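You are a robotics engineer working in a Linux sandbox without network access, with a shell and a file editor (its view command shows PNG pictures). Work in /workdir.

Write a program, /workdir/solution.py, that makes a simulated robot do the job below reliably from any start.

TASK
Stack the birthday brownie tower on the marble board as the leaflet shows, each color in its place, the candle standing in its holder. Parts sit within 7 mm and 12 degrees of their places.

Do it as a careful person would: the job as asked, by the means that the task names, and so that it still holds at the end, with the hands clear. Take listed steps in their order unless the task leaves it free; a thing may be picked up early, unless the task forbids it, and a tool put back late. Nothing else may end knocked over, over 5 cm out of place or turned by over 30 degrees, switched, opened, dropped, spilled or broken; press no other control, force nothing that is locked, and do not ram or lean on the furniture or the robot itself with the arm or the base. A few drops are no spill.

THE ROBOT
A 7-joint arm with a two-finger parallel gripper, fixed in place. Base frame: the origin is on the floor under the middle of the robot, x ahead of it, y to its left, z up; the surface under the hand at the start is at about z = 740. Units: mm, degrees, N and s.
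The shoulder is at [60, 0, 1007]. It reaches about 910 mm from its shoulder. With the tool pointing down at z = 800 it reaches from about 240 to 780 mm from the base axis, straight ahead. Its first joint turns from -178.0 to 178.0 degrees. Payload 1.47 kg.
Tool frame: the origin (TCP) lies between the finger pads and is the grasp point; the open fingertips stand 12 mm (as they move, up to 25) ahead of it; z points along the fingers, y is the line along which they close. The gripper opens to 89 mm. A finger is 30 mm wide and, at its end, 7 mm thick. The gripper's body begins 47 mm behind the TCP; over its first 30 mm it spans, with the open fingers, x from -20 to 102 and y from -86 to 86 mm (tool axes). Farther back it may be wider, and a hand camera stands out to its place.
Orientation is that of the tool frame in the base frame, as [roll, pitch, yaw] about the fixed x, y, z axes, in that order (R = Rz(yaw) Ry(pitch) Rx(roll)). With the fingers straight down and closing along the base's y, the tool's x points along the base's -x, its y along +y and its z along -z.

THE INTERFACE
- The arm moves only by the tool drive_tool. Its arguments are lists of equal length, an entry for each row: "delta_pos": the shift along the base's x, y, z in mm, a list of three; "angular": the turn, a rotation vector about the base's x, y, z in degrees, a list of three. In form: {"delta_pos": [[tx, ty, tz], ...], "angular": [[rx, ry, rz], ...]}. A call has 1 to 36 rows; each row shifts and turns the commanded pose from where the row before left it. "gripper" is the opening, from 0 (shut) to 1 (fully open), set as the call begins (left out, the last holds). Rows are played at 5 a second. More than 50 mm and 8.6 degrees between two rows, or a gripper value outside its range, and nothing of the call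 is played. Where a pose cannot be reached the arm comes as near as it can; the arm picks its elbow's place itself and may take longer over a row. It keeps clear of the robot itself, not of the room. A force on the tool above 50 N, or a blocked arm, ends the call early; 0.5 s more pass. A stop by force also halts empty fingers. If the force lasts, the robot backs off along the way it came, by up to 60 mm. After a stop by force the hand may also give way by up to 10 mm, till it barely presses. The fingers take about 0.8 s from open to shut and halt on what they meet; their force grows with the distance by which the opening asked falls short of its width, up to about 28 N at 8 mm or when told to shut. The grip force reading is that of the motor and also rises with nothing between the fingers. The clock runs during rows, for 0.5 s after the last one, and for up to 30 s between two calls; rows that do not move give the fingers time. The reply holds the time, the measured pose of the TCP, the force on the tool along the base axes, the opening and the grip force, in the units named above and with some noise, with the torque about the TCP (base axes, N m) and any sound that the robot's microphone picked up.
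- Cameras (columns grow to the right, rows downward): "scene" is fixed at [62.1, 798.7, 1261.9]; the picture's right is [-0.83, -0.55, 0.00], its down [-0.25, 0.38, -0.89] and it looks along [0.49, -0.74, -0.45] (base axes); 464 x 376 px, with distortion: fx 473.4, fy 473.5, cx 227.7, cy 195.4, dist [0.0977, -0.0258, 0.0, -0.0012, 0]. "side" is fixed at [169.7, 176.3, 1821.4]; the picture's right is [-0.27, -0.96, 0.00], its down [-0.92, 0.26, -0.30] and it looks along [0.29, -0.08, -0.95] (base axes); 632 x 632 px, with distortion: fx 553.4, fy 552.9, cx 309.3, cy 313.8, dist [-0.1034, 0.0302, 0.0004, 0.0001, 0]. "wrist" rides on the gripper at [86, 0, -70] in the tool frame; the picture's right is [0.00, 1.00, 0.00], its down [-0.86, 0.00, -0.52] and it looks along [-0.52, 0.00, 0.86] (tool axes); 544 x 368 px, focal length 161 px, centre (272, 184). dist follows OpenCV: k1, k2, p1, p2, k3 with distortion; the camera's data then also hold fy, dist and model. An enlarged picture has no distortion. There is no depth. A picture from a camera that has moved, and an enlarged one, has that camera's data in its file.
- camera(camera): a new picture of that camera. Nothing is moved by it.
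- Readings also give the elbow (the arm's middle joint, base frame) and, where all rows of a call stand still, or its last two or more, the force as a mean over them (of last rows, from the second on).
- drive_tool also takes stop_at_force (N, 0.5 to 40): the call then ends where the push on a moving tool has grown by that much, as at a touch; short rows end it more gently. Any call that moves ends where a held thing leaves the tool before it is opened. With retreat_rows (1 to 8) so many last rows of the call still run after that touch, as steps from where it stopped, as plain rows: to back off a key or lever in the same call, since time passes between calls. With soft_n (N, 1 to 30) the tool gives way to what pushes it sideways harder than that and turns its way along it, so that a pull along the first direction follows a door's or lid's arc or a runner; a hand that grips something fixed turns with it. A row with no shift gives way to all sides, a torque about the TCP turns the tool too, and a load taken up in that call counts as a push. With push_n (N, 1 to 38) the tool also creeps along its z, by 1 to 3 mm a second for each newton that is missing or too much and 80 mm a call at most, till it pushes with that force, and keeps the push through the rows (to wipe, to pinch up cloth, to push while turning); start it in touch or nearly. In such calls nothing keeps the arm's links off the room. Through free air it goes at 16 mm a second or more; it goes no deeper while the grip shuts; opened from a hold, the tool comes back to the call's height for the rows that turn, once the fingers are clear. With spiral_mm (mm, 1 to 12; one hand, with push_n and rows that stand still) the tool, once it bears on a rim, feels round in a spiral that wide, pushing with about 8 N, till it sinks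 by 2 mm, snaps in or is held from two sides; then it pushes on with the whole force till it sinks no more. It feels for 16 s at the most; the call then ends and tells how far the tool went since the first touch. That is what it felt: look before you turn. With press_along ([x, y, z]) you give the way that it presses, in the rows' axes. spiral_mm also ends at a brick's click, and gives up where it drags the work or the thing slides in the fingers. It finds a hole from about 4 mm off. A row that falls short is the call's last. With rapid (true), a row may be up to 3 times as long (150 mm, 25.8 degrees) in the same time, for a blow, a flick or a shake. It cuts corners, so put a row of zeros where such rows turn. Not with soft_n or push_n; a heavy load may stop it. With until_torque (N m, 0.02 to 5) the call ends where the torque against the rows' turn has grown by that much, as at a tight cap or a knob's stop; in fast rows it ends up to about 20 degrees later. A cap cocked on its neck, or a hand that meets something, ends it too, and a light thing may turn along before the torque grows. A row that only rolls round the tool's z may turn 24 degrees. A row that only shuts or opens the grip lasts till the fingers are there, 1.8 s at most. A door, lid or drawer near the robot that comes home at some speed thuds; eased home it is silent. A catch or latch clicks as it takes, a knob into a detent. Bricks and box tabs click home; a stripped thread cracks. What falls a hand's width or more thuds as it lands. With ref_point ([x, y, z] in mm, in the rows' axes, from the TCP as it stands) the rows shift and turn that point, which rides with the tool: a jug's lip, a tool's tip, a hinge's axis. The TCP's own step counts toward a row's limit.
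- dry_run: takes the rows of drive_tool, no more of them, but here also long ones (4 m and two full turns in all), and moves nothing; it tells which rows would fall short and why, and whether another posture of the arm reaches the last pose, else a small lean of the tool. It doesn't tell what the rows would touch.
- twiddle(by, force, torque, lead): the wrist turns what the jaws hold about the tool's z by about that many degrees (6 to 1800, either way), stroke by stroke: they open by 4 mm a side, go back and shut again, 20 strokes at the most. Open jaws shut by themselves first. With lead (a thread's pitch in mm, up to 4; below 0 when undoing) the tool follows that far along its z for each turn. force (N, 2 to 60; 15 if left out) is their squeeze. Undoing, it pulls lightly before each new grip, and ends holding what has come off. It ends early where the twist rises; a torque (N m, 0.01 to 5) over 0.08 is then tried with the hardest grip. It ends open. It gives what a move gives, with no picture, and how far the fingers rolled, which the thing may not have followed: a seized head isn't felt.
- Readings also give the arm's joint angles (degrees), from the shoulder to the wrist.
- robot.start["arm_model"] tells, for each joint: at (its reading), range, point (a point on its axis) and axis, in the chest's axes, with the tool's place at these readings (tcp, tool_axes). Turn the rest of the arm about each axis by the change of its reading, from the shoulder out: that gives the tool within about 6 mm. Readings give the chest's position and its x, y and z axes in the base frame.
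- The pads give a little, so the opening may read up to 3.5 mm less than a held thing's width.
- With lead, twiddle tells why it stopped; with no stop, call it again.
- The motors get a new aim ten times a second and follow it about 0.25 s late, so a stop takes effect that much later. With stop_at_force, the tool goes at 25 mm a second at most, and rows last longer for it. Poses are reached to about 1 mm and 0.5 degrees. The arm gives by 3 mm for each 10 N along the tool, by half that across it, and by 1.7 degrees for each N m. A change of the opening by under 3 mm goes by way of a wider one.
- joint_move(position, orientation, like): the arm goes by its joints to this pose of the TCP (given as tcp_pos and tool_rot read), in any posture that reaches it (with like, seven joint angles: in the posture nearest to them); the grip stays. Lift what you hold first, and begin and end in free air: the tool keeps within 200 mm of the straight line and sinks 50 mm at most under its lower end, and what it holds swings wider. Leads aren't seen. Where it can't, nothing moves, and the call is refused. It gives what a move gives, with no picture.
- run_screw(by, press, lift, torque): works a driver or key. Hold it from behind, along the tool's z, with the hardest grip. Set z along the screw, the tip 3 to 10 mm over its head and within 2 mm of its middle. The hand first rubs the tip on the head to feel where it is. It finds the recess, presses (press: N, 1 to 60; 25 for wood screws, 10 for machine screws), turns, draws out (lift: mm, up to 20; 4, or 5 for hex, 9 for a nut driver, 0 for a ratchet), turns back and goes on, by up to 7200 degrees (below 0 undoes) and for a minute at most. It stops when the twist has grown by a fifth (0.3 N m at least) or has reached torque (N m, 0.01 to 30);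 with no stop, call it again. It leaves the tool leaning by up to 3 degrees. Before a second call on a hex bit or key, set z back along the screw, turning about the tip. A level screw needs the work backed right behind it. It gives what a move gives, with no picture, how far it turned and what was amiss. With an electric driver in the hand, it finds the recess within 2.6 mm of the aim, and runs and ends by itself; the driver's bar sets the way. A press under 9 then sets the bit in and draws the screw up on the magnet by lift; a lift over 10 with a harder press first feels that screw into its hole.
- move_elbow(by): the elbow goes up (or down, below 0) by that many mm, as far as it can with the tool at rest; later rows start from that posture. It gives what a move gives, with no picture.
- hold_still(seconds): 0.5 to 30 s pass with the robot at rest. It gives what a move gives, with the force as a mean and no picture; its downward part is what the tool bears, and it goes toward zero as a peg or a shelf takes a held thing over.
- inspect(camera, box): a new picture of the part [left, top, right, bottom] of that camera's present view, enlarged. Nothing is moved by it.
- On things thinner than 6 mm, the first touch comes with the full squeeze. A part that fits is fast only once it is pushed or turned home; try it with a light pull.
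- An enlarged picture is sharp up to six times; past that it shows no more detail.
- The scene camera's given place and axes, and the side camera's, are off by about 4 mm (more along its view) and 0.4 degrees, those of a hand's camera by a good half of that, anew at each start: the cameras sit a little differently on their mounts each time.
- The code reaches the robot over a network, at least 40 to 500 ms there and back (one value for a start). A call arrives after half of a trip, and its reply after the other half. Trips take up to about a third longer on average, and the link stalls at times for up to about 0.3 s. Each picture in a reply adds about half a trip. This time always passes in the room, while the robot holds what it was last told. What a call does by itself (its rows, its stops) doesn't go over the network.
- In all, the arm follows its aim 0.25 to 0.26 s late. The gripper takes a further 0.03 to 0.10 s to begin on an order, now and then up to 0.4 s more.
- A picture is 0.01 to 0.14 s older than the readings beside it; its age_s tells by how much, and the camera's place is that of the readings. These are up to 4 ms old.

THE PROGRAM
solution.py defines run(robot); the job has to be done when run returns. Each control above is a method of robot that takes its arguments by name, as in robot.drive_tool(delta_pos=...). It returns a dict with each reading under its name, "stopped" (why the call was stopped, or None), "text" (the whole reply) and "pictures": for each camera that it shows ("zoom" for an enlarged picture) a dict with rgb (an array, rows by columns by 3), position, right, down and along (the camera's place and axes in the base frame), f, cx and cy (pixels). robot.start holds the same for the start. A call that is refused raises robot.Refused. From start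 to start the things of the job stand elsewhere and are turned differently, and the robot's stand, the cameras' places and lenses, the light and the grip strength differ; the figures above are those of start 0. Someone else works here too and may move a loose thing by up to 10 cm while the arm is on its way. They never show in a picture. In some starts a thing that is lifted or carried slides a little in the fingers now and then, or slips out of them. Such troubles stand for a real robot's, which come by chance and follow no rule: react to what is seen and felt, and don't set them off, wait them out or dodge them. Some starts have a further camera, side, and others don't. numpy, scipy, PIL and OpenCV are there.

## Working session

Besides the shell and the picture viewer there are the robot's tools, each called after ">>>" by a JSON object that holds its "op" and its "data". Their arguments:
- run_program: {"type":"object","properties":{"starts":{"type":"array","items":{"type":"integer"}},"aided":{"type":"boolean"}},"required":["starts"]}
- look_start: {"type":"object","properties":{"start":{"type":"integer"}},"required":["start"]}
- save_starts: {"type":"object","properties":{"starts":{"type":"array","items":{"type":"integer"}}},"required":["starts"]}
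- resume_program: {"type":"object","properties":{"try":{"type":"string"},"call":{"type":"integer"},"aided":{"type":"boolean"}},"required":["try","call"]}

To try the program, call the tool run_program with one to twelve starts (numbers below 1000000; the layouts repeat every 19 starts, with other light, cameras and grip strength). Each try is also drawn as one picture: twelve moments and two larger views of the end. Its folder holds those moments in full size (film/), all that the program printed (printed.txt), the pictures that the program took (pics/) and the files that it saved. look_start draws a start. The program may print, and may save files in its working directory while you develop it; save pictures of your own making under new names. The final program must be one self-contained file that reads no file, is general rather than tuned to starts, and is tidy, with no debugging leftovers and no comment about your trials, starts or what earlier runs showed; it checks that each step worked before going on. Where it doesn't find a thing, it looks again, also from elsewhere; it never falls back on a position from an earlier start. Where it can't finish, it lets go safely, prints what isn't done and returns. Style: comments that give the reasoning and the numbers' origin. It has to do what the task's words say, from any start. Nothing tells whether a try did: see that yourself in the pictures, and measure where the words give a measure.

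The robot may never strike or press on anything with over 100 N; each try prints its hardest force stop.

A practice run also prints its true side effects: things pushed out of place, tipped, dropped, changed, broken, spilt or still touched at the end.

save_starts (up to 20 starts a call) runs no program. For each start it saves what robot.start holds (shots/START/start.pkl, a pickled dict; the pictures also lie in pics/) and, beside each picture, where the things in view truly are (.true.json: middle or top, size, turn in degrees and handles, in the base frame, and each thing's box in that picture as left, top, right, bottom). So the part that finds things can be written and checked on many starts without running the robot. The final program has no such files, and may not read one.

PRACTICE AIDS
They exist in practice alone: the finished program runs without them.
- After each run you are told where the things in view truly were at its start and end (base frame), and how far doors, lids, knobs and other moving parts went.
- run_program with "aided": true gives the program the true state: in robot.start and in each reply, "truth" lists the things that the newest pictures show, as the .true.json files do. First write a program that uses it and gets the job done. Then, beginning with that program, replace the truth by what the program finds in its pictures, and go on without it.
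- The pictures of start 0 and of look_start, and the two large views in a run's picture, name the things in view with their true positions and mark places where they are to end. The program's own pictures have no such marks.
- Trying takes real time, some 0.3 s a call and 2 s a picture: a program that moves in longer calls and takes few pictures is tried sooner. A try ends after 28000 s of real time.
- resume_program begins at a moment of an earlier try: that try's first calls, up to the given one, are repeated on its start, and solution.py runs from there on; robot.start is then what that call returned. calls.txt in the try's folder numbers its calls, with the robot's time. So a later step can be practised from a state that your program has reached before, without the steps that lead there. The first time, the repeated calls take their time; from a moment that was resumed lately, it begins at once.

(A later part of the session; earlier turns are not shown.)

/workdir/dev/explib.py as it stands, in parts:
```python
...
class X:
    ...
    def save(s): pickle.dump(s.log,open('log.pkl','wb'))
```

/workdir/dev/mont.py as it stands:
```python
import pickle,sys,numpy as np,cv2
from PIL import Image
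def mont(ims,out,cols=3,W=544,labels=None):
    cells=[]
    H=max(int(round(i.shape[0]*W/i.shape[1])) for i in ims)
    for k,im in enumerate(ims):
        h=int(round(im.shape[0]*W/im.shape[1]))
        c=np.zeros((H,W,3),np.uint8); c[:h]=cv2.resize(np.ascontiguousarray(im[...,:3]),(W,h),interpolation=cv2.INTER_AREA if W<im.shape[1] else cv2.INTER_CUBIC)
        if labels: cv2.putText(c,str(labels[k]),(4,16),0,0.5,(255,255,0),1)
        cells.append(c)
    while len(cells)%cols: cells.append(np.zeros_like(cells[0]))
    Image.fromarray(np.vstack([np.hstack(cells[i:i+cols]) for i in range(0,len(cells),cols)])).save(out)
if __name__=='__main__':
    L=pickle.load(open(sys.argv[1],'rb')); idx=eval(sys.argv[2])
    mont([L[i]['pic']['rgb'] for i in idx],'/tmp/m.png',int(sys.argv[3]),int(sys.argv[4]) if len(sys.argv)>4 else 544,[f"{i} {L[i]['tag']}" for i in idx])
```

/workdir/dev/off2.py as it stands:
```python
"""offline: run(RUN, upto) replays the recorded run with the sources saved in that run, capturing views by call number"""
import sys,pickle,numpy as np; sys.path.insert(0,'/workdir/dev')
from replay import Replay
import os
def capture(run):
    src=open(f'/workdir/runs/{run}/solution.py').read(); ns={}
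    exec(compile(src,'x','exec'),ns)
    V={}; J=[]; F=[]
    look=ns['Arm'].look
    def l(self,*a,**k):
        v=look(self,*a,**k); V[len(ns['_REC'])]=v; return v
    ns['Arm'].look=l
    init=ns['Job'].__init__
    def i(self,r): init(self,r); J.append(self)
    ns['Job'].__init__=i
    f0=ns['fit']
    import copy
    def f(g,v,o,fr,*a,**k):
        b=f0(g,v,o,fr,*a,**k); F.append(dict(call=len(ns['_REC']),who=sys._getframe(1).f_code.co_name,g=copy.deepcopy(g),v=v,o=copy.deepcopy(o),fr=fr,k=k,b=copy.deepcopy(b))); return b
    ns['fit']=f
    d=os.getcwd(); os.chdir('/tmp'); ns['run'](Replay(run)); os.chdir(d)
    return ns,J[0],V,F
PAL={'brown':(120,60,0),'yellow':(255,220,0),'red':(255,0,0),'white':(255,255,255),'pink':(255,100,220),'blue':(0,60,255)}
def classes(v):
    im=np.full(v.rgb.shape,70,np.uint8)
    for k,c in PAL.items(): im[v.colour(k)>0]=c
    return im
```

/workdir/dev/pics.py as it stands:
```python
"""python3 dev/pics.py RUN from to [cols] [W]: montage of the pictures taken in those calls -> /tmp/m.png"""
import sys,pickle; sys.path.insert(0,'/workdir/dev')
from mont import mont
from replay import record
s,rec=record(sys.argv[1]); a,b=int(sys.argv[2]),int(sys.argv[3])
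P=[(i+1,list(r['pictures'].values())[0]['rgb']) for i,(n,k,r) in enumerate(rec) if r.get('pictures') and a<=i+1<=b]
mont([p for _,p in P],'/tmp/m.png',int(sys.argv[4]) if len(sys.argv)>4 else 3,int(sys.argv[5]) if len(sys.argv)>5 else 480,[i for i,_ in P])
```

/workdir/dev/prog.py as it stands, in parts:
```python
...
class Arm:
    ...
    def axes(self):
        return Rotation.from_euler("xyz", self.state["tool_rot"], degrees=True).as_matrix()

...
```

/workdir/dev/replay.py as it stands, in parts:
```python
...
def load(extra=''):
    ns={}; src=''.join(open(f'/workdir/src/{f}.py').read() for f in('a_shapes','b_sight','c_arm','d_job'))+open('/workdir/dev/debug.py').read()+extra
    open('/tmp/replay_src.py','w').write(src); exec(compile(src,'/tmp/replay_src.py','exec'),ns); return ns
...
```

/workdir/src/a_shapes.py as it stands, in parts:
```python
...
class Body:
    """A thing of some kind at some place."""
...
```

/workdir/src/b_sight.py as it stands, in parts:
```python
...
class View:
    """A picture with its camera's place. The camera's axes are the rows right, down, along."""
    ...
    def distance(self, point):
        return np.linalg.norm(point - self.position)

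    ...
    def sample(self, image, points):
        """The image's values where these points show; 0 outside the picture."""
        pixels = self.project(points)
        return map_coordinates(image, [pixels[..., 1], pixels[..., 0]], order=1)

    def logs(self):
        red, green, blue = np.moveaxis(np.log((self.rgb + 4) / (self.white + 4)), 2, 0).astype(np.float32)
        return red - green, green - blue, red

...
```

```bash
cd /workdir; for r in 020_start120 020_start126 019_start117 019_start114 019_start115; do echo == $r; grep -n 'fit examine' runs/$r/trace.txt | cut -c1-175; done; tail -8 runs/020_start120/trace.txt | cut -c1-200; python3 -c "
import pickle
s,rec=pickle.load(open('runs/020_start120/rec.pkl','rb'))
print(rec[150][2]['truth'][3])"
```

```text
== 020_start120
65:[46 t=70]    fit examine fudge [680.3, 149.4, 754.1] yaw -9.6 lean 1.8 m 0.97 s 0.97 d [0.6, -0.4, 0.8] err [0.3, 0.4, 0.1] 0.4 tilt 0
66:[46 t=70]    fit examine fudge [680.4, 149.4, 754.3] yaw -9.7 lean 0.0 m 0.97 s 0.96 d [0.2, -0.0, 0.2] err [0.4, 0.4, 0.3] 0.3 tilt 0
84:[70 t=102]    fit examine fudge [663.9, 152.3, 759.5] yaw -7.6 lean 23.2 m 0.78 s 0.92 d [-16.4, 2.5, 1.1] err [-1.1, 0.3, -1.5] 2.4 tilt 90
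85:[70 t=102]    fit examine fudge [664.8, 152.7, 760.7] yaw -133.6 lean 91.5 m 0.96 s 0.83 d [-15.5, 2.9, 2.4] err [-0.2, 0.7, -0.3] -33.6 tilt 90
106:[96 t=136]    fit examine fudge [677.4, 150.9, 753.9] yaw -8.0 lean 2.4 m 0.97 s 0.90 d [-2.7, -0.2, -7.9] err [-0.6, -0.1, -0.1] -1.0 tilt 180
107:[96 t=136]    fit examine fudge [677.5, 150.8, 754.1] yaw -8.2 lean 0.0 m 0.97 s 0.96 d [0.1, -0.1, 0.2] err [-0.5, -0.2, 0.1] -1.2 tilt 180
112:[105 t=149]    fit examine fudge [677.4, 150.8, 754.1] yaw -8.1 lean 2.0 m 0.97 s 0.96 d [-0.1, 0.0, -0.0] err [-0.6, -0.2, 0.1] -1.1 tilt 180
113:[105 t=149]    fit examine fudge [677.4, 150.7, 754.3] yaw -8.4 lean 0.0 m 0.97 s 0.96 d [0.0, -0.1, 0.2] err [-0.6, -0.3, 0.3] -1.4 tilt 180
135:[131 t=181]    fit examine blondie [469.2, 210.6, 753.9] yaw -10.1 lean 2.5 m 0.98 s 1.00 d [0.4, -0.1, 0.6] err [0.2, -0.4, -0.1] -0.1 tilt 0
136:[131 t=181]    fit examine blondie [469.3, 210.5, 754.0] yaw -10.6 lean 0.0 m 0.98 s 0.99 d [0.1, -0.1, 0.0] err [0.3, -0.5, -0.0] -0.6 tilt 0
158:[157 t=220]    fit examine blondie [456.9, 212.0, 761.3] yaw -8.9 lean 30.5 m 0.77 s 0.93 d [-13.8, 2.3, -1.4] err [-0.1, -0.0, 0.3] 1.1 tilt 90
159:[157 t=220]    fit examine blondie [457.4, 212.1, 761.3] yaw -72.0 lean 89.3 m 0.95 s 0.83 d [-13.3, 2.5, -1.4] err [0.4, 0.1, 0.3] 28.0 tilt 90
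181:[183 t=258]    fit examine blondie [471.3, 210.2, 754.0] yaw 79.5 lean 1.1 m 0.98 s 0.96 d [0.9, -0.5, -6.2] err [0.3, 0.2, 0.0] -0.5 tilt 180
182:[183 t=258]    fit examine blondie [471.2, 210.2, 754.0] yaw 79.4 lean 0.0 m 0.99 s 0.99 d [-0.0, -0.1, 0.0] err [0.2, 0.2, 0.0] -0.6 tilt 180
187:[192 t=271]    fit examine blondie [471.2, 210.3, 754.3] yaw -10.3 lean 1.0 m 0.98 s 1.00 d [-0.0, 0.1, 0.3] err [0.2, 0.3, 0.3] -0.3 tilt 180
188:[192 t=271]    fit examine blondie [471.2, 210.2, 754.4] yaw -10.6 lean 0.0 m 0.99 s 0.99 d [0.0, -0.0, 0.1] err [0.2, 0.2, 0.4] -0.6 tilt 180
209:[217 t=304]    fit examine red [470.4, 150.3, 754.2] yaw -9.6 lean 2.1 m 0.97 s 0.98 d [-0.5, -0.5, 0.9] err [-0.6, 0.3, 0.2] 0.4 tilt 0
210:[217 t=304]    fit examine red [470.5, 150.3, 754.3] yaw -10.0 lean 0.0 m 0.97 s 0.97 d [0.1, -0.0, 0.0] err [-0.5, 0.3, 0.3] -0.0 tilt 0
== 020_start126
63:[52 t=98]    fit examine fudge [469.8, 240.7, 753.8] yaw 1.8 lean 1.7 m 0.96 s 0.95 d [0.7, -0.3, 0.2] err [-0.2, -0.3, -0.2] 0.8 tilt 0
64:[52 t=98]    fit examine fudge [469.8, 240.6, 753.9] yaw 1.1 lean 0.0 m 0.96 s 0.96 d [-0.0, -0.0, 0.1] err [-0.2, -0.4, -0.1] 0.1 tilt 0
86:[78 t=144]    fit examine fudge [488.2, 240.4, 761.0] yaw 43.8 lean 86.7 m 0.88 s 0.81 d [19.7, 0.3, -4.1] err [-0.8, -0.6, -0.0] 42.8 tilt 90
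87:[78 t=144]    fit examine fudge [488.1, 240.3, 760.6] yaw -134.1 lean 93.5 m 0.87 s 0.80 d [19.6, 0.1, -4.5] err [-0.9, -0.7, -0.4] 44.9 tilt 90
109:[103 t=193]    fit examine fudge [469.7, 229.0, 754.1] yaw 1.2 lean 2.4 m 0.95 s 0.89 d [0.0, -10.5, -7.2] err [-0.3, 0.0, 0.1] 0.2 tilt 180
110:[103 t=193]    fit examine fudge [469.7, 229.0, 754.2] yaw 0.6 lean 0.0 m 0.95 s 0.96 d [-0.0, -0.0, 0.1] err [-0.3, 0.0, 0.2] -0.4 tilt 180
118:[114 t=212]    fit examine fudge [469.7, 229.0, 754.0] yaw 0.9 lean 2.3 m 0.96 s 0.95 d [0.0, -0.0, -0.3] err [-0.3, 0.0, -0.0] -0.1 tilt 180
119:[114 t=212]    fit examine fudge [469.6, 228.9, 754.0] yaw 0.5 lean 0.0 m 0.97 s 0.96 d [-0.0, -0.1, 0.0] err [-0.4, -0.1, 0.0] -0.5 tilt 180
141:[138 t=251]    fit examine blondie [438.6, 120.4, 753.8] yaw 0.8 lean 1.0 m 0.98 s 0.99 d [0.4, -0.5, 0.2] err [-0.4, -0.6, -0.2] -0.2 tilt 0
142:[138 t=251]    fit examine blondie [438.6, 120.5, 753.9] yaw 0.7 lean 0.0 m 0.98 s 0.99 d [0.0, 0.0, 0.0] err [-0.4, -0.5, -0.1] -0.3 tilt 0
164:[166 t=302]    fit examine blondie [422.5, 118.5, 758.4] yaw 3.1 lean 21.4 m 0.77 s 0.90 d [-17.5, -0.7, -1.0] err [-1.5, -0.5, -2.6] 2.1 tilt 90
165:[166 t=302]    fit examine blondie [424.1, 118.8, 760.9] yaw 178.8 lean 91.4 m 0.97 s 0.82 d [-15.8, -0.4, 1.5] err [0.1, -0.2, -0.1] -2.2 tilt 90
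187:[192 t=351]    fit examine blondie [439.3, 120.7, 754.0] yaw 1.2 lean 1.0 m 0.98 s 0.95 d [0.3, -0.1, -5.9] err [-0.7, -0.3, 0.0] -0.8 tilt 180
188:[192 t=351]    fit examine blondie [439.3, 120.7, 754.2] yaw 1.3 lean 0.0 m 0.99 s 0.99 d [0.0, 0.0, 0.1] err [-0.7, -0.3, 0.2] -0.7 tilt 180
193:[201 t=366]    fit examine blondie [439.5, 120.5, 754.0] yaw 1.2 lean 1.1 m 0.98 s 0.99 d [0.1, -0.2, -0.1] err [-0.5, -0.5, 0.0] -0.8 tilt 180
194:[201 t=366]    fit examine blondie [439.5, 120.5, 754.2] yaw 1.2 lean 0.0 m 0.98 s 0.99 d [0.0, -0.0, 0.2] err [-0.5, -0.5, 0.2] -0.8 tilt 180
215:[225 t=406]    fit examine red [650.1, -149.6, 753.9] yaw 0.6 lean 1.0 m 0.97 s 0.97 d [-0.2, -0.3, 0.3] err [0.1, 0.4, -0.1] -0.4 tilt 0
216:[225 t=406]    fit examine red [650.1, -149.6, 753.8] yaw 0.3 lean 0.0 m 0.97 s 0.97 d [0.0, 0.1, -0.0] err [0.1, 0.4, -0.2] -0.7 tilt 0
235:[250 t=451]    fit examine red [633.5, -149.7, 759.2] yaw -1.8 lean 22.3 m 0.77 s 0.91 d [-16.8, 0.6, -0.0] err [-1.5, 0.3, -1.8] -2.8 tilt 90
236:[250 t=451]    fit examine red [634.5, -150.2, 761.1] yaw -168.0 lean 92.3 m 0.96 s 0.82 d [-15.8, 0.0, 1.9] err [-0.5, -0.2, 0.1] 11.0 tilt 90
258:[276 t=497]    fit examine red [652.1, -149.9, 754.1] yaw -0.3 lean 1.8 m 0.98 s 0.93 d [2.1, 0.4, -8.5] err [0.1, 0.1, 0.1] -0.3 tilt 180
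259:[276 t=497]    fit examine red [652.2, -149.9, 754.1] yaw -0.6 lean 0.0 m 0.98 s 0.99 d [0.1, -0.0, 0.0] err [0.2, 0.1, 0.1] -0.6 tilt 180
264:[285 t=512]    fit examine red [652.4, -150.0, 754.0] yaw -0.6 lean 1.0 m 0.98 s 0.99 d [0.2, -0.0, -0.1] err [0.4, 0.0, -0.0] -0.6 tilt 180
265:[285 t=512]    fit examine red [652.3, -150.0, 753.9] yaw -0.5 lean 0.0 m 0.98 s 0.99 d [-0.0, -0.0, -0.0] err [0.3, 0.0, -0.1] -0.5 tilt 180
== 019_start117
187:[128 t=233]    fit examine red [645.8, -19.4, 781.2] yaw 2.1 lean 6.9 m 0.81 s 1.04 d [-2.8, -5.6, 8.6] err [-1.2, -0.4, 2.2] 0.1 tilt 90
188:[128 t=233]    fit examine red [646.3, -19.3, 779.7] yaw -154.0 lean 89.4 m 0.96 s 0.91 d [-2.4, -5.5, 7.1] err [-0.7, -0.3, 0.7] 24.0 tilt 90
216:[155 t=285]    fit examine red [605.2, 297.0, 758.6] yaw 22.9 lean 1.8 m 0.97 s 0.92 d [-3.6, -1.3, -6.2] err [0.2, -0.0, 0.6] 0.9 tilt 180
217:[155 t=285]    fit examine red [605.2, 296.9, 758.6] yaw 22.9 lean 0.0 m 0.98 s 0.99 d [-0.0, -0.1, -0.0] err [0.2, -0.1, 0.6] 0.9 tilt 180
== 019_start114
149:[88 t=152]    fit examine red [563.8, -87.7, 771.9] yaw 10.5 lean 1.1 m 0.96 s 0.96 d [-0.3, 1.6, -0.8] err [-0.2, -0.7, -0.1] -0.5 tilt 0
150:[88 t=152]    fit examine red [563.8, -87.6, 772.0] yaw 10.7 lean 0.0 m 0.97 s 0.96 d [-0.0, 0.1, 0.0] err [-0.2, -0.6, -0.0] -0.3 tilt 0
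214:[147 t=244]    fit examine iced [445.1, 219.9, 757.6] yaw -9.3 lean 0.9 m 0.83 s 0.95 d [0.1, 1.0, -1.1] err [0.1, -0.1, -0.4] 0.7 tilt 0
215:[147 t=244]    fit examine iced [445.0, 219.5, 758.2] yaw -8.6 lean 1.8 m 0.82 s 0.95 d [0.0, 0.6, -0.5] err [0.0, -0.5, 0.2] 1.4 tilt 0
216:[147 t=244]    fit examine iced [445.2, 220.0, 757.5] yaw -8.8 lean 0.0 m 0.82 s 0.94 d [0.2, 0.4, -0.7] err [0.2, -0.0, -0.5] 1.2 tilt 0
250:[179 t=295]    fit examine holder [787.8, -156.9, 763.1] yaw -0.2 lean 3.8 m 0.94 s 0.98 d [1.8, 1.1, 0.4] err [-0.2, 0.1, 1.1] 2.8 tilt 0
251:[179 t=295]    fit examine holder [787.5, -156.9, 762.4] yaw -1.2 lean 0.0 m 0.92 s 0.97 d [-0.2, -0.0, -0.7] err [-0.5, 0.1, 0.4] 1.8 tilt 0
293:[213 t=346]    fit examine holder [747.3, -229.4, 744.9] yaw -4.8 lean 2.3 m 0.75 s 1.01 d [-2.7, 3.6, 4.2] err [5.3, 2.6, -6.1] 37.2 tilt 109
294:[213 t=346]    fit examine holder [742.9, -232.0, 751.2] yaw -92.4 lean 110.0 m 0.92 s 0.96 d [-7.1, 1.0, 10.4] err [0.9, 0.0, 0.2] 39.6 tilt 109
316:[241 t=388]    fit examine holder [614.7, -203.1, 751.9] yaw -3.7 lean 7.1 m 0.77 s 1.04 d [1.4, 0.1, 11.2] err [2.7, 0.9, -1.1] 8.3 tilt 56
317:[241 t=388]    fit examine holder [611.3, -204.0, 752.8] yaw 5.1 lean 58.9 m 0.88 s 1.00 d [-2.0, -0.8, 12.1] err [-0.7, 0.0, -0.2] 17.1 tilt 56
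342:[274 t=444]    fit examine holder [582.9, 1.8, 813.9] yaw 2.0 lean 1.2 m 0.93 s 0.95 d [-0.2, -0.2, -0.8] err [-0.1, -0.2, -0.1] 22.0 tilt 0
343:[274 t=444]    fit examine holder [583.0, 1.9, 814.0] yaw 3.3 lean 0.0 m 0.92 s 0.98 d [0.1, 0.1, 0.1] err [0.0, -0.1, 0.0] 23.3 tilt 0
359:[287 t=459]    fit examine candle [784.6, -210.9, 774.2] yaw 2.1 lean 0.1 m 0.89 s 0.86 d [-1.4, 1.1, -2.6] 
360:[287 t=459]    fit examine candle [784.6, -210.9, 774.4] yaw 2.7 lean 0.0 m 0.92 s 0.94 d [-0.0, -0.0, 0.2] 
382:[314 t=503]    fit examine candle [583.0, 1.5, 846.1] yaw -2.8 lean 0.8 m 0.86 s 1.01 d [0.1, 0.3, 3.1] 
383:[314 t=503]    fit examine candle [583.1, 1.6, 846.2] yaw -3.9 lean 0.0 m 0.87 s 0.93 d [0.1, 0.1, 0.1] 
== 019_start115
145:[99 t=146]    fit examine fudge [560.3, -12.1, 777.0] yaw -2.3 lean 22.0 m 0.76 s 0.94 d [-4.9, 1.6, 4.7] err [-1.7, -0.1, -2.0] 3.7 tilt 90
146:[99 t=146]    fit examine fudge [561.9, -12.1, 778.9] yaw -177.3 lean 88.0 m 0.96 s 0.84 d [-3.3, 1.6, 6.6] err [-0.1, -0.1, -0.1] 8.7 tilt 90
169:[125 t=182]    fit examine fudge [564.2, -219.7, 758.1] yaw -2.0 lean 1.2 m 0.97 s 0.91 d [9.3, 0.3, -8.9] err [0.2, 0.3, 0.1] 1.0 tilt 0
170:[125 t=182]    fit examine fudge [564.2, -219.7, 758.2] yaw -1.9 lean 0.0 m 0.98 s 0.96 d [0.0, 0.0, 0.1] err [0.2, 0.3, 0.2] 1.1 tilt 0
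[232 t=325]    fit refit fudge [677.8, 150.8, 754.3] yaw -8.0 lean 0.0 m 0.90 s 0.63 d [0.4, 0.1, 0.0] err [-0.2, -0.2, 0.3] -1.0 tilt 180
[232 t=325]    fit refit blondie [471.4, 210.5, 754.4] yaw -10.3 lean 0.0 m 0.96 s 0.58 d [0.2, 0.3, 0.0] err [0.4, 0.5, 0.4] -0.3 tilt 180
[232 t=325]    fit search stand [711.2, -237.4, 750.8] yaw 102.5 lean 0.0 m 0.78 s 0.52 d [0.2, 16.6, 0.0] 
[232 t=325]    fit search red [469.4, 149.9, 757.8] yaw -9.8 lean 0.0 m 0.90 s 0.29 d [1.4, -4.1, 0.0] err [-1.6, -0.1, 3.8] 0.2 tilt 0
[232 t=325] withdraw
[234 t=328] go_home
[234 t=328]    j drive_tool [429, -1, 1020] [-180, 0, 0] [-4, -21, 3, 129, 1, 72, -1]
[235 t=330]    j joint_move [431, 0, 1020] [-180, 0, 0] [-1, -21, 1, 129, 0, 72, 0]
{'name': 'blondie', 'centre': [497.0, 426.0, 758.0], 'size': [42.0, 42.0, 28.0], 'yaw': -66.0, 'tilt': 0, 'foot_top_z': [744.0, 772.0]}
```

```bash
cd /workdir && sed -n 210,232p runs/020_start120/trace.txt | cut -c1-190; python3 dev/pics.py 020_start120 211 220 4 400
```

```text
[217 t=304]    fit examine red [470.5, 150.3, 754.3] yaw -10.0 lean 0.0 m 0.97 s 0.97 d [0.1, -0.0, 0.0] err [-0.5, 0.3, 0.3] -0.0 tilt 0
[217 t=304] fetch
[220 t=307]    fit refit red [472.9, 160.6, 740.3] yaw 2.5 lean 180.0 m 0.79 s 0.45 d [2.4, 10.3, -13.9] err [1.9, 10.6, -13.7] 12.5 tilt 0
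[220 t=307] !! fetch the red is no longer where it was
[220 t=307] withdraw
[222 t=309] go_home
[222 t=309]    j drive_tool [430, 0, 1019] [-180, 0, 0] [0, -21, -1, 129, 0, 72, 0]
[223 t=313]    j joint_move [430, 0, 1020] [-180, 0, 0] [0, -21, -1, 129, 0, 72, 0]
[224 t=314] survey
[224 t=314]    j drive_tool [523, -259, 987] [180, -31, 0] [-2, -5, -31, 129, 26, 32, -53]
[226 t=317]    j drive_tool [522, 1, 986] [180, -31, 0] [-3, -20, 3, 147, 2, 22, -2]
[228 t=319]    j drive_tool [524, 261, 986] [180, -31, 0] [-9, -5, 41, 128, -25, 32, 52]
[230 t=322]    fit board_stays board [540.4, -2.0, 748.8] yaw -9.5 lean 0.0 m 0.86 s 0.89 d [-41.6, -1.7, 0.0] err [24.4, -3.0, -0.2] 0.5 tilt 0
[230 t=322] locate_board
[230 t=322]    j drive_tool [523, 1, 987] [180, -31, 0] [-3, -20, 4, 146, 2, 23, -2]
[232 t=325]    fit find_board board [517.0, 1.9, 748.8] yaw -10.4 lean 0.0 m 0.99 s 0.97 d [-1.0, -0.1, 0.0] err [1.0, 0.9, -0.2] -0.4 tilt 0
[232 t=325]    fit locate_board board [516.9, 1.7, 748.8] yaw -10.3 lean 0.0 m 0.99 s 0.97 d [-0.1, -0.2, 0.0] err [0.9, 0.7, -0.2] -0.3 tilt 0
[232 t=325]    fit find_leaflet leaflet [924.9, 114.1, 828.4] yaw 3.3 lean 30.0 m 0.84 s 0.11 d [104.4, 14.1, 0.0] 
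[232 t=325]    fit refit stand [711.5, -236.7, 750.8] yaw 102.6 lean 0.0 m 0.67 s 0.61 d [-0.2, 0.3, 0.0] 
[232 t=325]    fit refit fudge [573.6, -264.9, 757.8] yaw 9.6 lean 0.0 m 0.95 s 0.60 d [-0.2, -0.7, 0.0] err [-1.4, -0.9, -0.2] -1.4 tilt 0
[232 t=325]    fit refit blondie [500.3, -281.8, 757.8] yaw 11.8 lean 0.0 m 0.95 s 0.66 d [-0.2, -0.1, 0.0] err [-0.7, 1.2, -0.2] -0.2 tilt 0
[232 t=325]    fit refit blondie [591.0, -334.9, 757.8] yaw 14.0 lean 0.0 m 0.95 s 0.66 d [-0.4, -0.2, 0.0] err [-1.0, 0.1, -0.2] 0.0 tilt 0
[232 t=325]    fit refit blondie [498.2, 427.1, 757.8] yaw 26.1 lean 0.0 m 0.98 s 0.20 d [-0.3, -0.0, 0.0] err [1.2, 1.1, -0.2] 2.1 tilt 0
```

View /tmp/m.png

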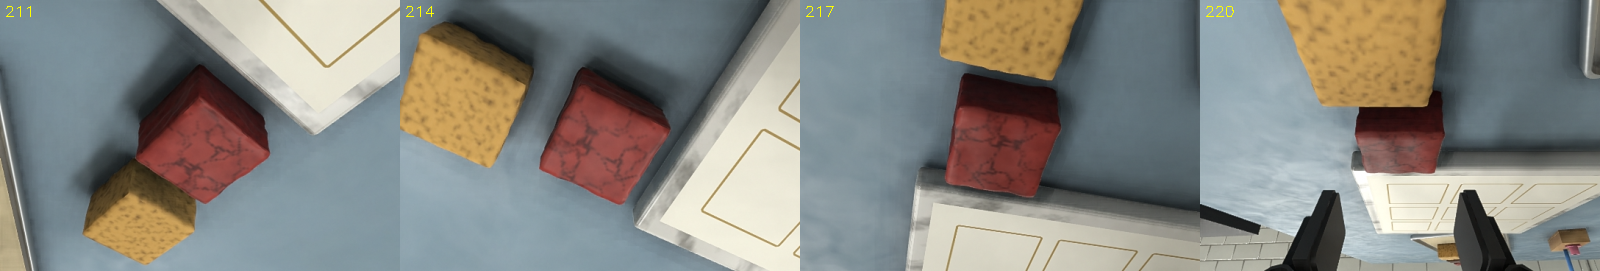

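```bash
cd /workdir && cat > /tmp/cap.py <<'E'
import sys,pickle; sys.path.insert(0,'/workdir/dev')
from off2 import *
out=[]
for run in sys.argv[1:]:
    try: ns,job,V,F=capture(run)
    except BaseException as e: print(run,'fail',e); continue
    start,rec=pickle.load(open(f'/workdir/runs/{run}/rec.pkl','rb'))
    E={}
    for f in F:
        if f['who']=='examine' and f['b'].kind in ('fudge','blondie','red','iced'): E[f['call']]=f
    for c,f in E.items():
        b=f['b']; T=rec[c-1][2]['truth']; t=min(T,key=lambda t:np.linalg.norm(b.centre-t['centre']))
        out.append(dict(run=run,call=c,kind=b.kind,centre=b.centre,axes=b.axes,tilt=t['tilt'],others=[(o.kind,o.centre,o.axes) for o in f['o']],
           views=[dict(rgb=list(r['pictures'].values())[0]['rgb'] if False else v.rgb,position=v.position,axes=v.axes,white=v.white,f=v.f,middle=v.middle,hand=v.hand) for v in f['v']]))
    print(run,len(E))
pickle.dump(out,open('/tmp/faces.pkl','wb'))
E
python3 /tmp/cap.py 020_start120 020_start126 019_start117 019_start114 019_start115 2>&1 | grep -v '^calls\|Not done\|Looking\|test drop' | tail
```

```text
the red is no longer where it was
020_start120 9
020_start126 12
019_start117 2
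The tower stands, with holder and candle.
019_start114 2
019_start115 2
```

```bash
cd /workdir && cat > /tmp/faces.py <<'E'
import sys,pickle,numpy as np,cv2; sys.path.insert(0,'/workdir/dev')
from replay import load
from PIL import Image,ImageDraw
ns=load(); View=ns['View']; Body=ns['Body']
D=pickle.load(open('/tmp/faces.pkl','rb'))
def mk(d):
    v=View.__new__(View); v.__dict__.update(d); v.maps={}; return v
rows=[]
for d in D:
    if d['kind']=='iced': continue
    b=Body(d['kind'],d['centre'],d['axes']); tiles=[]; txt=[]
    for ax,sg in ((2,1),(2,-1),(0,1),(0,-1),(1,1),(1,-1)):
        n=b.axes[:,ax]*sg; o=[i for i in range(3) if i!=ax]; c=b.centre+n*b.half[ax]
        g=np.linspace(-.75,.75,64)
        P=c+g[:,None,None]*b.axes[:,o[0]]*b.half[o[0]]+g[None,:,None]*b.axes[:,o[1]]*b.half[o[1]]
        best=max(d['views'],key=lambda v:n@(v['position']-c)/np.linalg.norm(v['position']-c)); v=mk(best)
        cs=n@(v.position-c)/v.distance(c)
        if cs<0.25: tiles.append(np.zeros((64,64,3))); continue
        im=np.dstack([v.sample(v.rgb[...,k],P) for k in range(3)]); tiles.append(im)
        u,w,l=[np.median(v.sample(m,P)) for m in v.logs()]
        txt.append(f"{'B' if ax==2 else 's'}{'^' if n[2]>.7 else ' '} c{cs:.1f} u{u:.2f} v{w:.2f} l{l:.2f}")
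    print(len(rows),d['run'][-3:],d['call'],d['kind'][:3],d['tilt'],' | '.join(txt))
    rows.append(np.hstack(tiles))
while len(rows)%3: rows.append(rows[0]*0)
k=len(rows)//3
im=np.hstack([np.pad(np.vstack(rows[i*k:(i+1)*k]),((0,0),(0,20),(0,0)),constant_values=255) for i in range(3)])
Image.fromarray(np.clip(im*1.4,0,255).astype(np.uint8)).resize((int(im.shape[1]*1.3),int(im.shape[0]*1.3))).save('/tmp/m.png')
E
python3 /tmp/faces.py
```

```text
0 120 46 fud 0 B^ c0.9 u0.21 v0.04 l-0.79 | s  c0.3 u0.11 v0.01 l-1.87 | s  c0.5 u0.26 v0.08 l-2.08 | s  c0.4 u0.20 v0.03 l-1.83
1 120 70 fud 90 B  c0.4 u0.18 v0.04 l-1.98 | s^ c0.9 u0.19 v0.01 l-1.23 | s  c0.5 u0.27 v0.10 l-2.02 | s  c0.4 u0.21 v0.03 l-1.76
2 120 96 fud 180 B^ c0.9 u0.21 v0.02 l-1.38 | s  c0.3 u0.10 v0.01 l-1.79 | s  c0.5 u0.24 v0.07 l-2.01 | s  c0.4 u0.19 v0.02 l-1.75
3 120 105 fud 180 B^ c0.9 u0.21 v0.02 l-1.39 | s  c0.3 u0.10 v0.01 l-1.85 | s  c0.5 u0.24 v0.07 l-1.95 | s  c0.4 u0.20 v0.03 l-1.82
4 120 131 blo 0 B^ c0.9 u0.17 v0.35 l-0.04 | s  c0.4 u0.22 v0.48 l-0.95 | s  c0.5 u0.22 v0.49 l-0.74 | s  c0.3 u0.22 v0.46 l-0.52
5 120 157 blo 90 B  c0.5 u0.22 v0.50 l-0.85 | s^ c0.9 u0.22 v0.47 l-0.03 | s  c0.5 u0.22 v0.49 l-0.67 | s  c0.3 u0.22 v0.45 l-0.46
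6 120 183 blo 180 B^ c0.9 u0.22 v0.48 l-0.06 | s  c0.5 u0.22 v0.49 l-0.81 | s  c0.3 u0.22 v0.45 l-0.53 | s  c0.4 u0.22 v0.47 l-0.98
7 120 192 blo 180 B^ c0.9 u0.22 v0.48 l-0.15 | s  c0.4 u0.21 v0.46 l-0.90 | s  c0.5 u0.22 v0.50 l-0.82 | s  c0.3 u0.22 v0.45 l-0.46
8 120 217 red 0 B^ c0.9 u0.60 v-0.03 l-0.28 | s  c0.3 u0.66 v-0.04 l-1.34 | s  c0.5 u0.72 v-0.11 l-1.63 | s  c0.4 u0.71 v-0.09 l-1.22
9 126 52 fud 0 B^ c0.9 u0.21 v0.05 l-0.73 | s  c0.3 u0.11 v-0.00 l-2.05 | s  c0.5 u0.24 v0.04 l-1.99 | s  c0.4 u0.20 v0.00 l-1.78
10 126 78 fud 90 s^ c1.0 u0.22 v0.04 l-1.47 | s  c0.5 u0.25 v0.05 l-2.07 | s  c0.4 u0.22 v0.02 l-1.75
11 126 103 fud 180 B^ c0.9 u0.20 v0.02 l-1.20 | s  c0.3 u0.11 v-0.01 l-1.96 | s  c0.5 u0.24 v0.04 l-2.13 | s  c0.3 u0.16 v-0.02 l-1.67
12 126 114 fud 180 B^ c0.9 u0.20 v0.02 l-1.20 | s  c0.3 u0.11 v-0.00 l-1.92 | s  c0.5 u0.22 v0.03 l-1.92 | s  c0.4 u0.19 v0.00 l-1.69
13 126 138 blo 0 B^ c0.9 u0.17 v0.37 l-0.05 | s  c0.3 u0.20 v0.43 l-0.94 | s  c0.5 u0.21 v0.49 l-0.74 | s  c0.5 u0.22 v0.48 l-0.50
14 126 166 blo 90 B  c0.4 u0.21 v0.47 l-0.80 | s^ c0.9 u0.22 v0.48 l-0.03 | s  c0.5 u0.21 v0.49 l-0.68 | s  c0.4 u0.22 v0.49 l-0.45
15 126 192 blo 180 B^ c0.9 u0.22 v0.49 l-0.01 | s  c0.3 u0.19 v0.41 l-0.85 | s  c0.5 u0.21 v0.49 l-0.71 | s  c0.4 u0.22 v0.48 l-0.58
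16 126 201 blo 180 B^ c0.9 u0.22 v0.49 l-0.11 | s  c0.3 u0.20 v0.42 l-0.94 | s  c0.5 u0.21 v0.50 l-0.79 | s  c0.5 u0.23 v0.49 l-0.66
17 126 225 red 0 B^ c0.9 u0.64 v-0.01 l-0.61 | s  c0.3 u0.69 v-0.03 l-1.58 | s  c0.5 u0.93 v-0.04 l-1.37 | s  c0.5 u1.02 v-0.06 l-1.40
18 126 250 red 90 B  c0.4 u0.90 v-0.03 l-1.61 | s^ c0.9 u0.88 v-0.04 l-0.90 | s  c0.4 u0.93 v-0.03 l-1.22 | s  c0.5 u1.01 v-0.05 l-1.27
19 126 276 red 180 B^ c0.9 u0.89 v-0.04 l-0.77 | s  c0.3 u0.67 v-0.04 l-1.51 | s  c0.5 u0.91 v-0.04 l-1.21 | s  c0.5 u0.97 v-0.06 l-1.21
20 126 285 red 180 B^ c0.9 u0.89 v-0.04 l-0.81 | s  c0.3 u0.70 v-0.03 l-1.55 | s  c0.5 u0.94 v-0.04 l-1.33 | s  c0.5 u1.01 v-0.05 l-1.33
21 117 128 red 90 B  c0.6 u0.62 v0.06 l-1.04 | B  c0.6 u0.98 v-0.02 l-1.04 | s^ c0.9 u0.83 v-0.04 l-0.81 | s  c0.3 u0.70 v0.01 l-1.30
22 117 155 red 180 B^ c0.9 u0.79 v-0.05 l-0.66 | s  c0.3 u0.72 v0.04 l-1.40 | s  c0.5 u0.97 v0.09 l-1.39 | s  c0.5 u0.89 v0.08 l-1.33
23 114 88 red 0 B^ c0.9 u0.61 v-0.01 l-0.46 | s  c0.3 u0.63 v0.00 l-1.23 | s  c0.4 u0.86 v0.01 l-1.01 | s  c0.5 u0.92 v-0.09 l-1.31
24 115 99 fud 90 B  c0.3 u0.16 v0.10 l-1.86 | s^ c0.9 u0.21 v0.03 l-1.36 | s  c0.5 u0.27 v0.13 l-1.79 | s  c0.5 u0.29 v0.15 l-1.80
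25 115 125 fud 0 B^ c0.9 u0.23 v0.06 l-0.89 | s  c0.4 u0.26 v0.13 l-1.81 | s  c0.5 u0.33 v0.19 l-2.13
```

View /tmp/m.png

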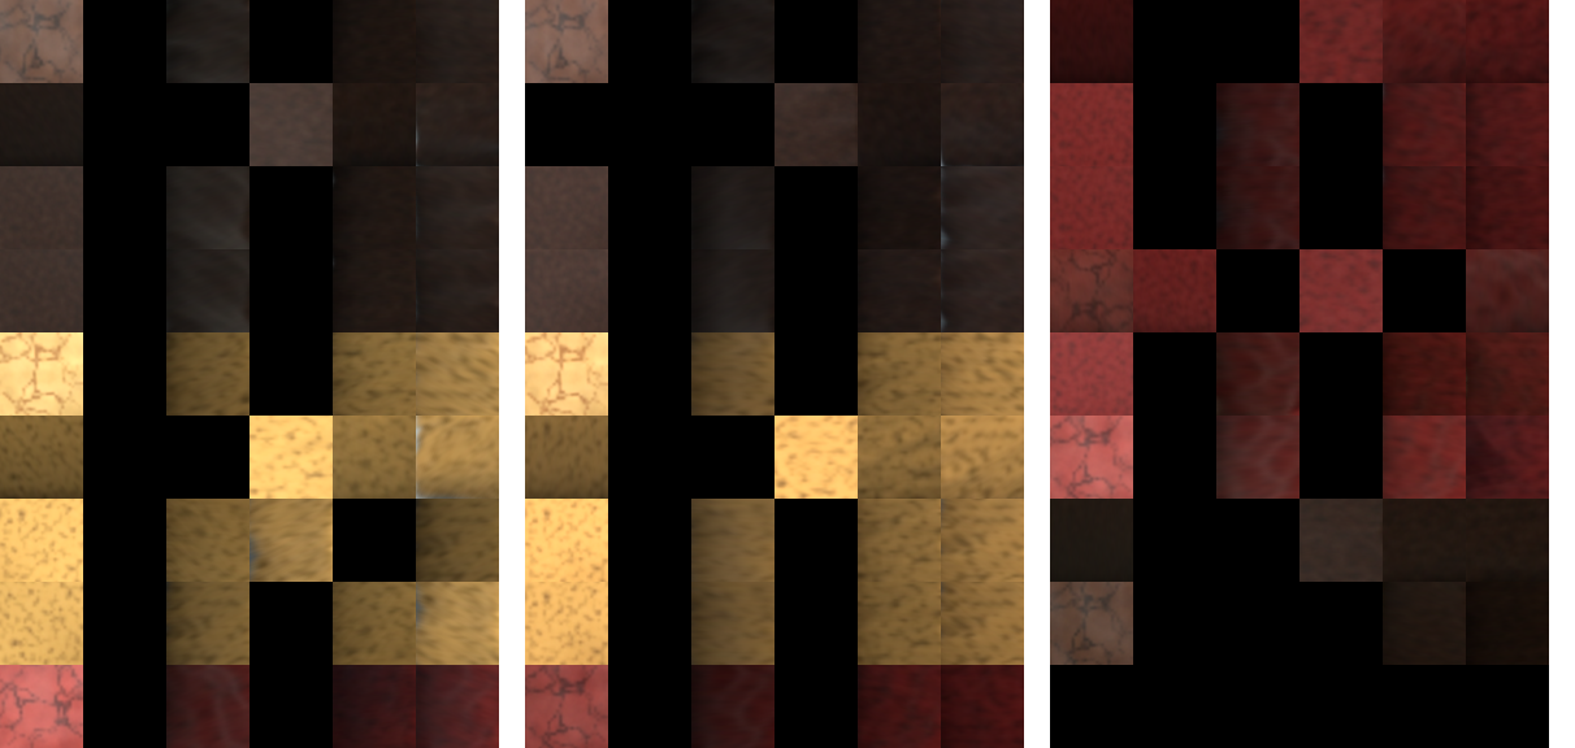

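```bash
cd /workdir && cat > /tmp/faces2.py <<'E'
import sys,pickle,numpy as np,cv2; sys.path.insert(0,'/workdir/dev')
from replay import load
from PIL import Image,ImageDraw
ns=load(); View=ns['View']; Body=ns['Body']
D=pickle.load(open('/tmp/faces.pkl','rb'))
def mk(d):
    v=View.__new__(View); v.__dict__.update(d); v.maps={}; return v
T=[]
for i,d in enumerate(D):
    if d['kind']=='iced': continue
    b=Body(d['kind'],d['centre'],d['axes']); txt=[]
    for sg in (1,-1):
        n=b.axes[:,2]*sg; c=b.centre+n*14
        g=np.arange(-17,17.1,.5)
        P=c+g[:,None,None]*b.axes[:,0]+g[None,:,None]*b.axes[:,1]
        for v in map(mk,d['views']):
            cs=n@(v.position-c)/v.distance(c)
            if cs<0.25: continue
            L=v.sample(v.logs()[2],P).astype(np.float32)
            bh=cv2.morphologyEx(L,cv2.MORPH_BLACKHAT,np.ones((9,9)))
            r=[]
            for q in (80,85):
                m=bh>max(np.percentile(bh,q),0.03)
                k,lab,st,_=cv2.connectedComponentsWithStats(m.astype(np.uint8))
                a=st[1:,4]; ext=np.hypot(st[1:,2],st[1:,3])/2
                r.append((a@ext)/max(a.sum(),1))
            txt.append(f"{sg:+d} c{cs:.1f} p{np.percentile(bh,85):.2f} e{r[0]:.0f},{r[1]:.0f}")
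            T.append((m*255).astype(np.uint8))
    print(d['run'][-3:],d['call'],d['kind'][:3],d['tilt'],' | '.join(txt))
while len(T)%16: T.append(T[0]*0)
im=np.vstack([np.hstack([np.pad(t,2,constant_values=128) for t in T[i:i+16]]) for i in range(0,len(T),16)])
Image.fromarray(im).save('/tmp/m.png')
E
python3 /tmp/faces2.py
```

```text
120 46 fud 0 +1 c0.8 p0.11 e23,16 | +1 c0.9 p0.11 e21,13 | +1 c0.8 p0.13 e22,13
120 70 fud 90 +1 c0.4 p0.06 e13,10 | +1 c0.4 p0.05 e10,9
120 96 fud 180 +1 c0.8 p0.06 e8,7 | +1 c0.9 p0.06 e8,7 | +1 c0.8 p0.06 e9,7
120 105 fud 180 +1 c0.8 p0.06 e7,6 | +1 c0.9 p0.06 e7,7 | +1 c0.8 p0.06 e8,7
120 131 blo 0 +1 c0.8 p0.08 e23,15 | +1 c0.9 p0.08 e23,15 | +1 c0.8 p0.09 e19,16
120 157 blo 90 +1 c0.5 p0.08 e13,13 | +1 c0.3 p0.07 e14,15
120 183 blo 180 +1 c0.8 p0.08 e5,5 | +1 c0.9 p0.08 e5,5 | +1 c0.8 p0.08 e5,4
120 192 blo 180 +1 c0.8 p0.08 e5,4 | +1 c0.9 p0.08 e6,5 | +1 c0.8 p0.08 e5,4
120 217 red 0 +1 c0.8 p0.12 e23,17 | +1 c0.9 p0.12 e23,23 | +1 c0.8 p0.12 e22,21
126 52 fud 0 +1 c0.8 p0.11 e22,13 | +1 c0.9 p0.11 e20,14 | +1 c0.7 p0.13 e22,13
126 78 fud 90 
126 103 fud 180 +1 c0.8 p0.06 e9,6 | +1 c0.9 p0.06 e8,7 | +1 c0.7 p0.07 e8,6
126 114 fud 180 +1 c0.7 p0.06 e8,6 | +1 c0.9 p0.06 e8,7 | +1 c0.8 p0.07 e8,7
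126 138 blo 0 +1 c0.8 p0.08 e23,21 | +1 c0.9 p0.08 e22,22 | +1 c0.8 p0.09 e22,22
126 166 blo 90 +1 c0.3 p0.06 e9,9 | +1 c0.4 p0.07 e13,10
126 192 blo 180 +1 c0.8 p0.08 e5,5 | +1 c0.9 p0.08 e6,4 | +1 c0.8 p0.08 e7,5
126 201 blo 180 +1 c0.8 p0.08 e5,5 | +1 c0.9 p0.08 e6,4 | +1 c0.8 p0.08 e6,5
126 225 red 0 +1 c0.8 p0.13 e22,22 | +1 c0.9 p0.13 e21,19 | +1 c0.8 p0.11 e21,19
126 250 red 90 +1 c0.4 p0.06 e16,16 | +1 c0.3 p0.05 e17,10
126 276 red 180 +1 c0.8 p0.08 e7,7 | +1 c0.9 p0.08 e7,6 | +1 c0.8 p0.07 e8,6
126 285 red 180 +1 c0.8 p0.08 e7,6 | +1 c0.9 p0.08 e8,6 | +1 c0.8 p0.07 e8,6
117 128 red 90 +1 c0.6 p0.12 e23,18 | -1 c0.6 p0.08 e8,8
117 155 red 180 +1 c0.8 p0.08 e7,6 | +1 c0.9 p0.08 e7,6 | +1 c0.8 p0.08 e7,6
114 88 red 0 +1 c0.8 p0.13 e21,21 | +1 c0.9 p0.12 e21,18 | +1 c0.8 p0.11 e23,21
115 99 fud 90 +1 c0.3 p0.04 e15,15
115 125 fud 0 +1 c0.8 p0.15 e24,13 | +1 c0.9 p0.12 e16,14 | +1 c0.8 p0.09 e16,9
```

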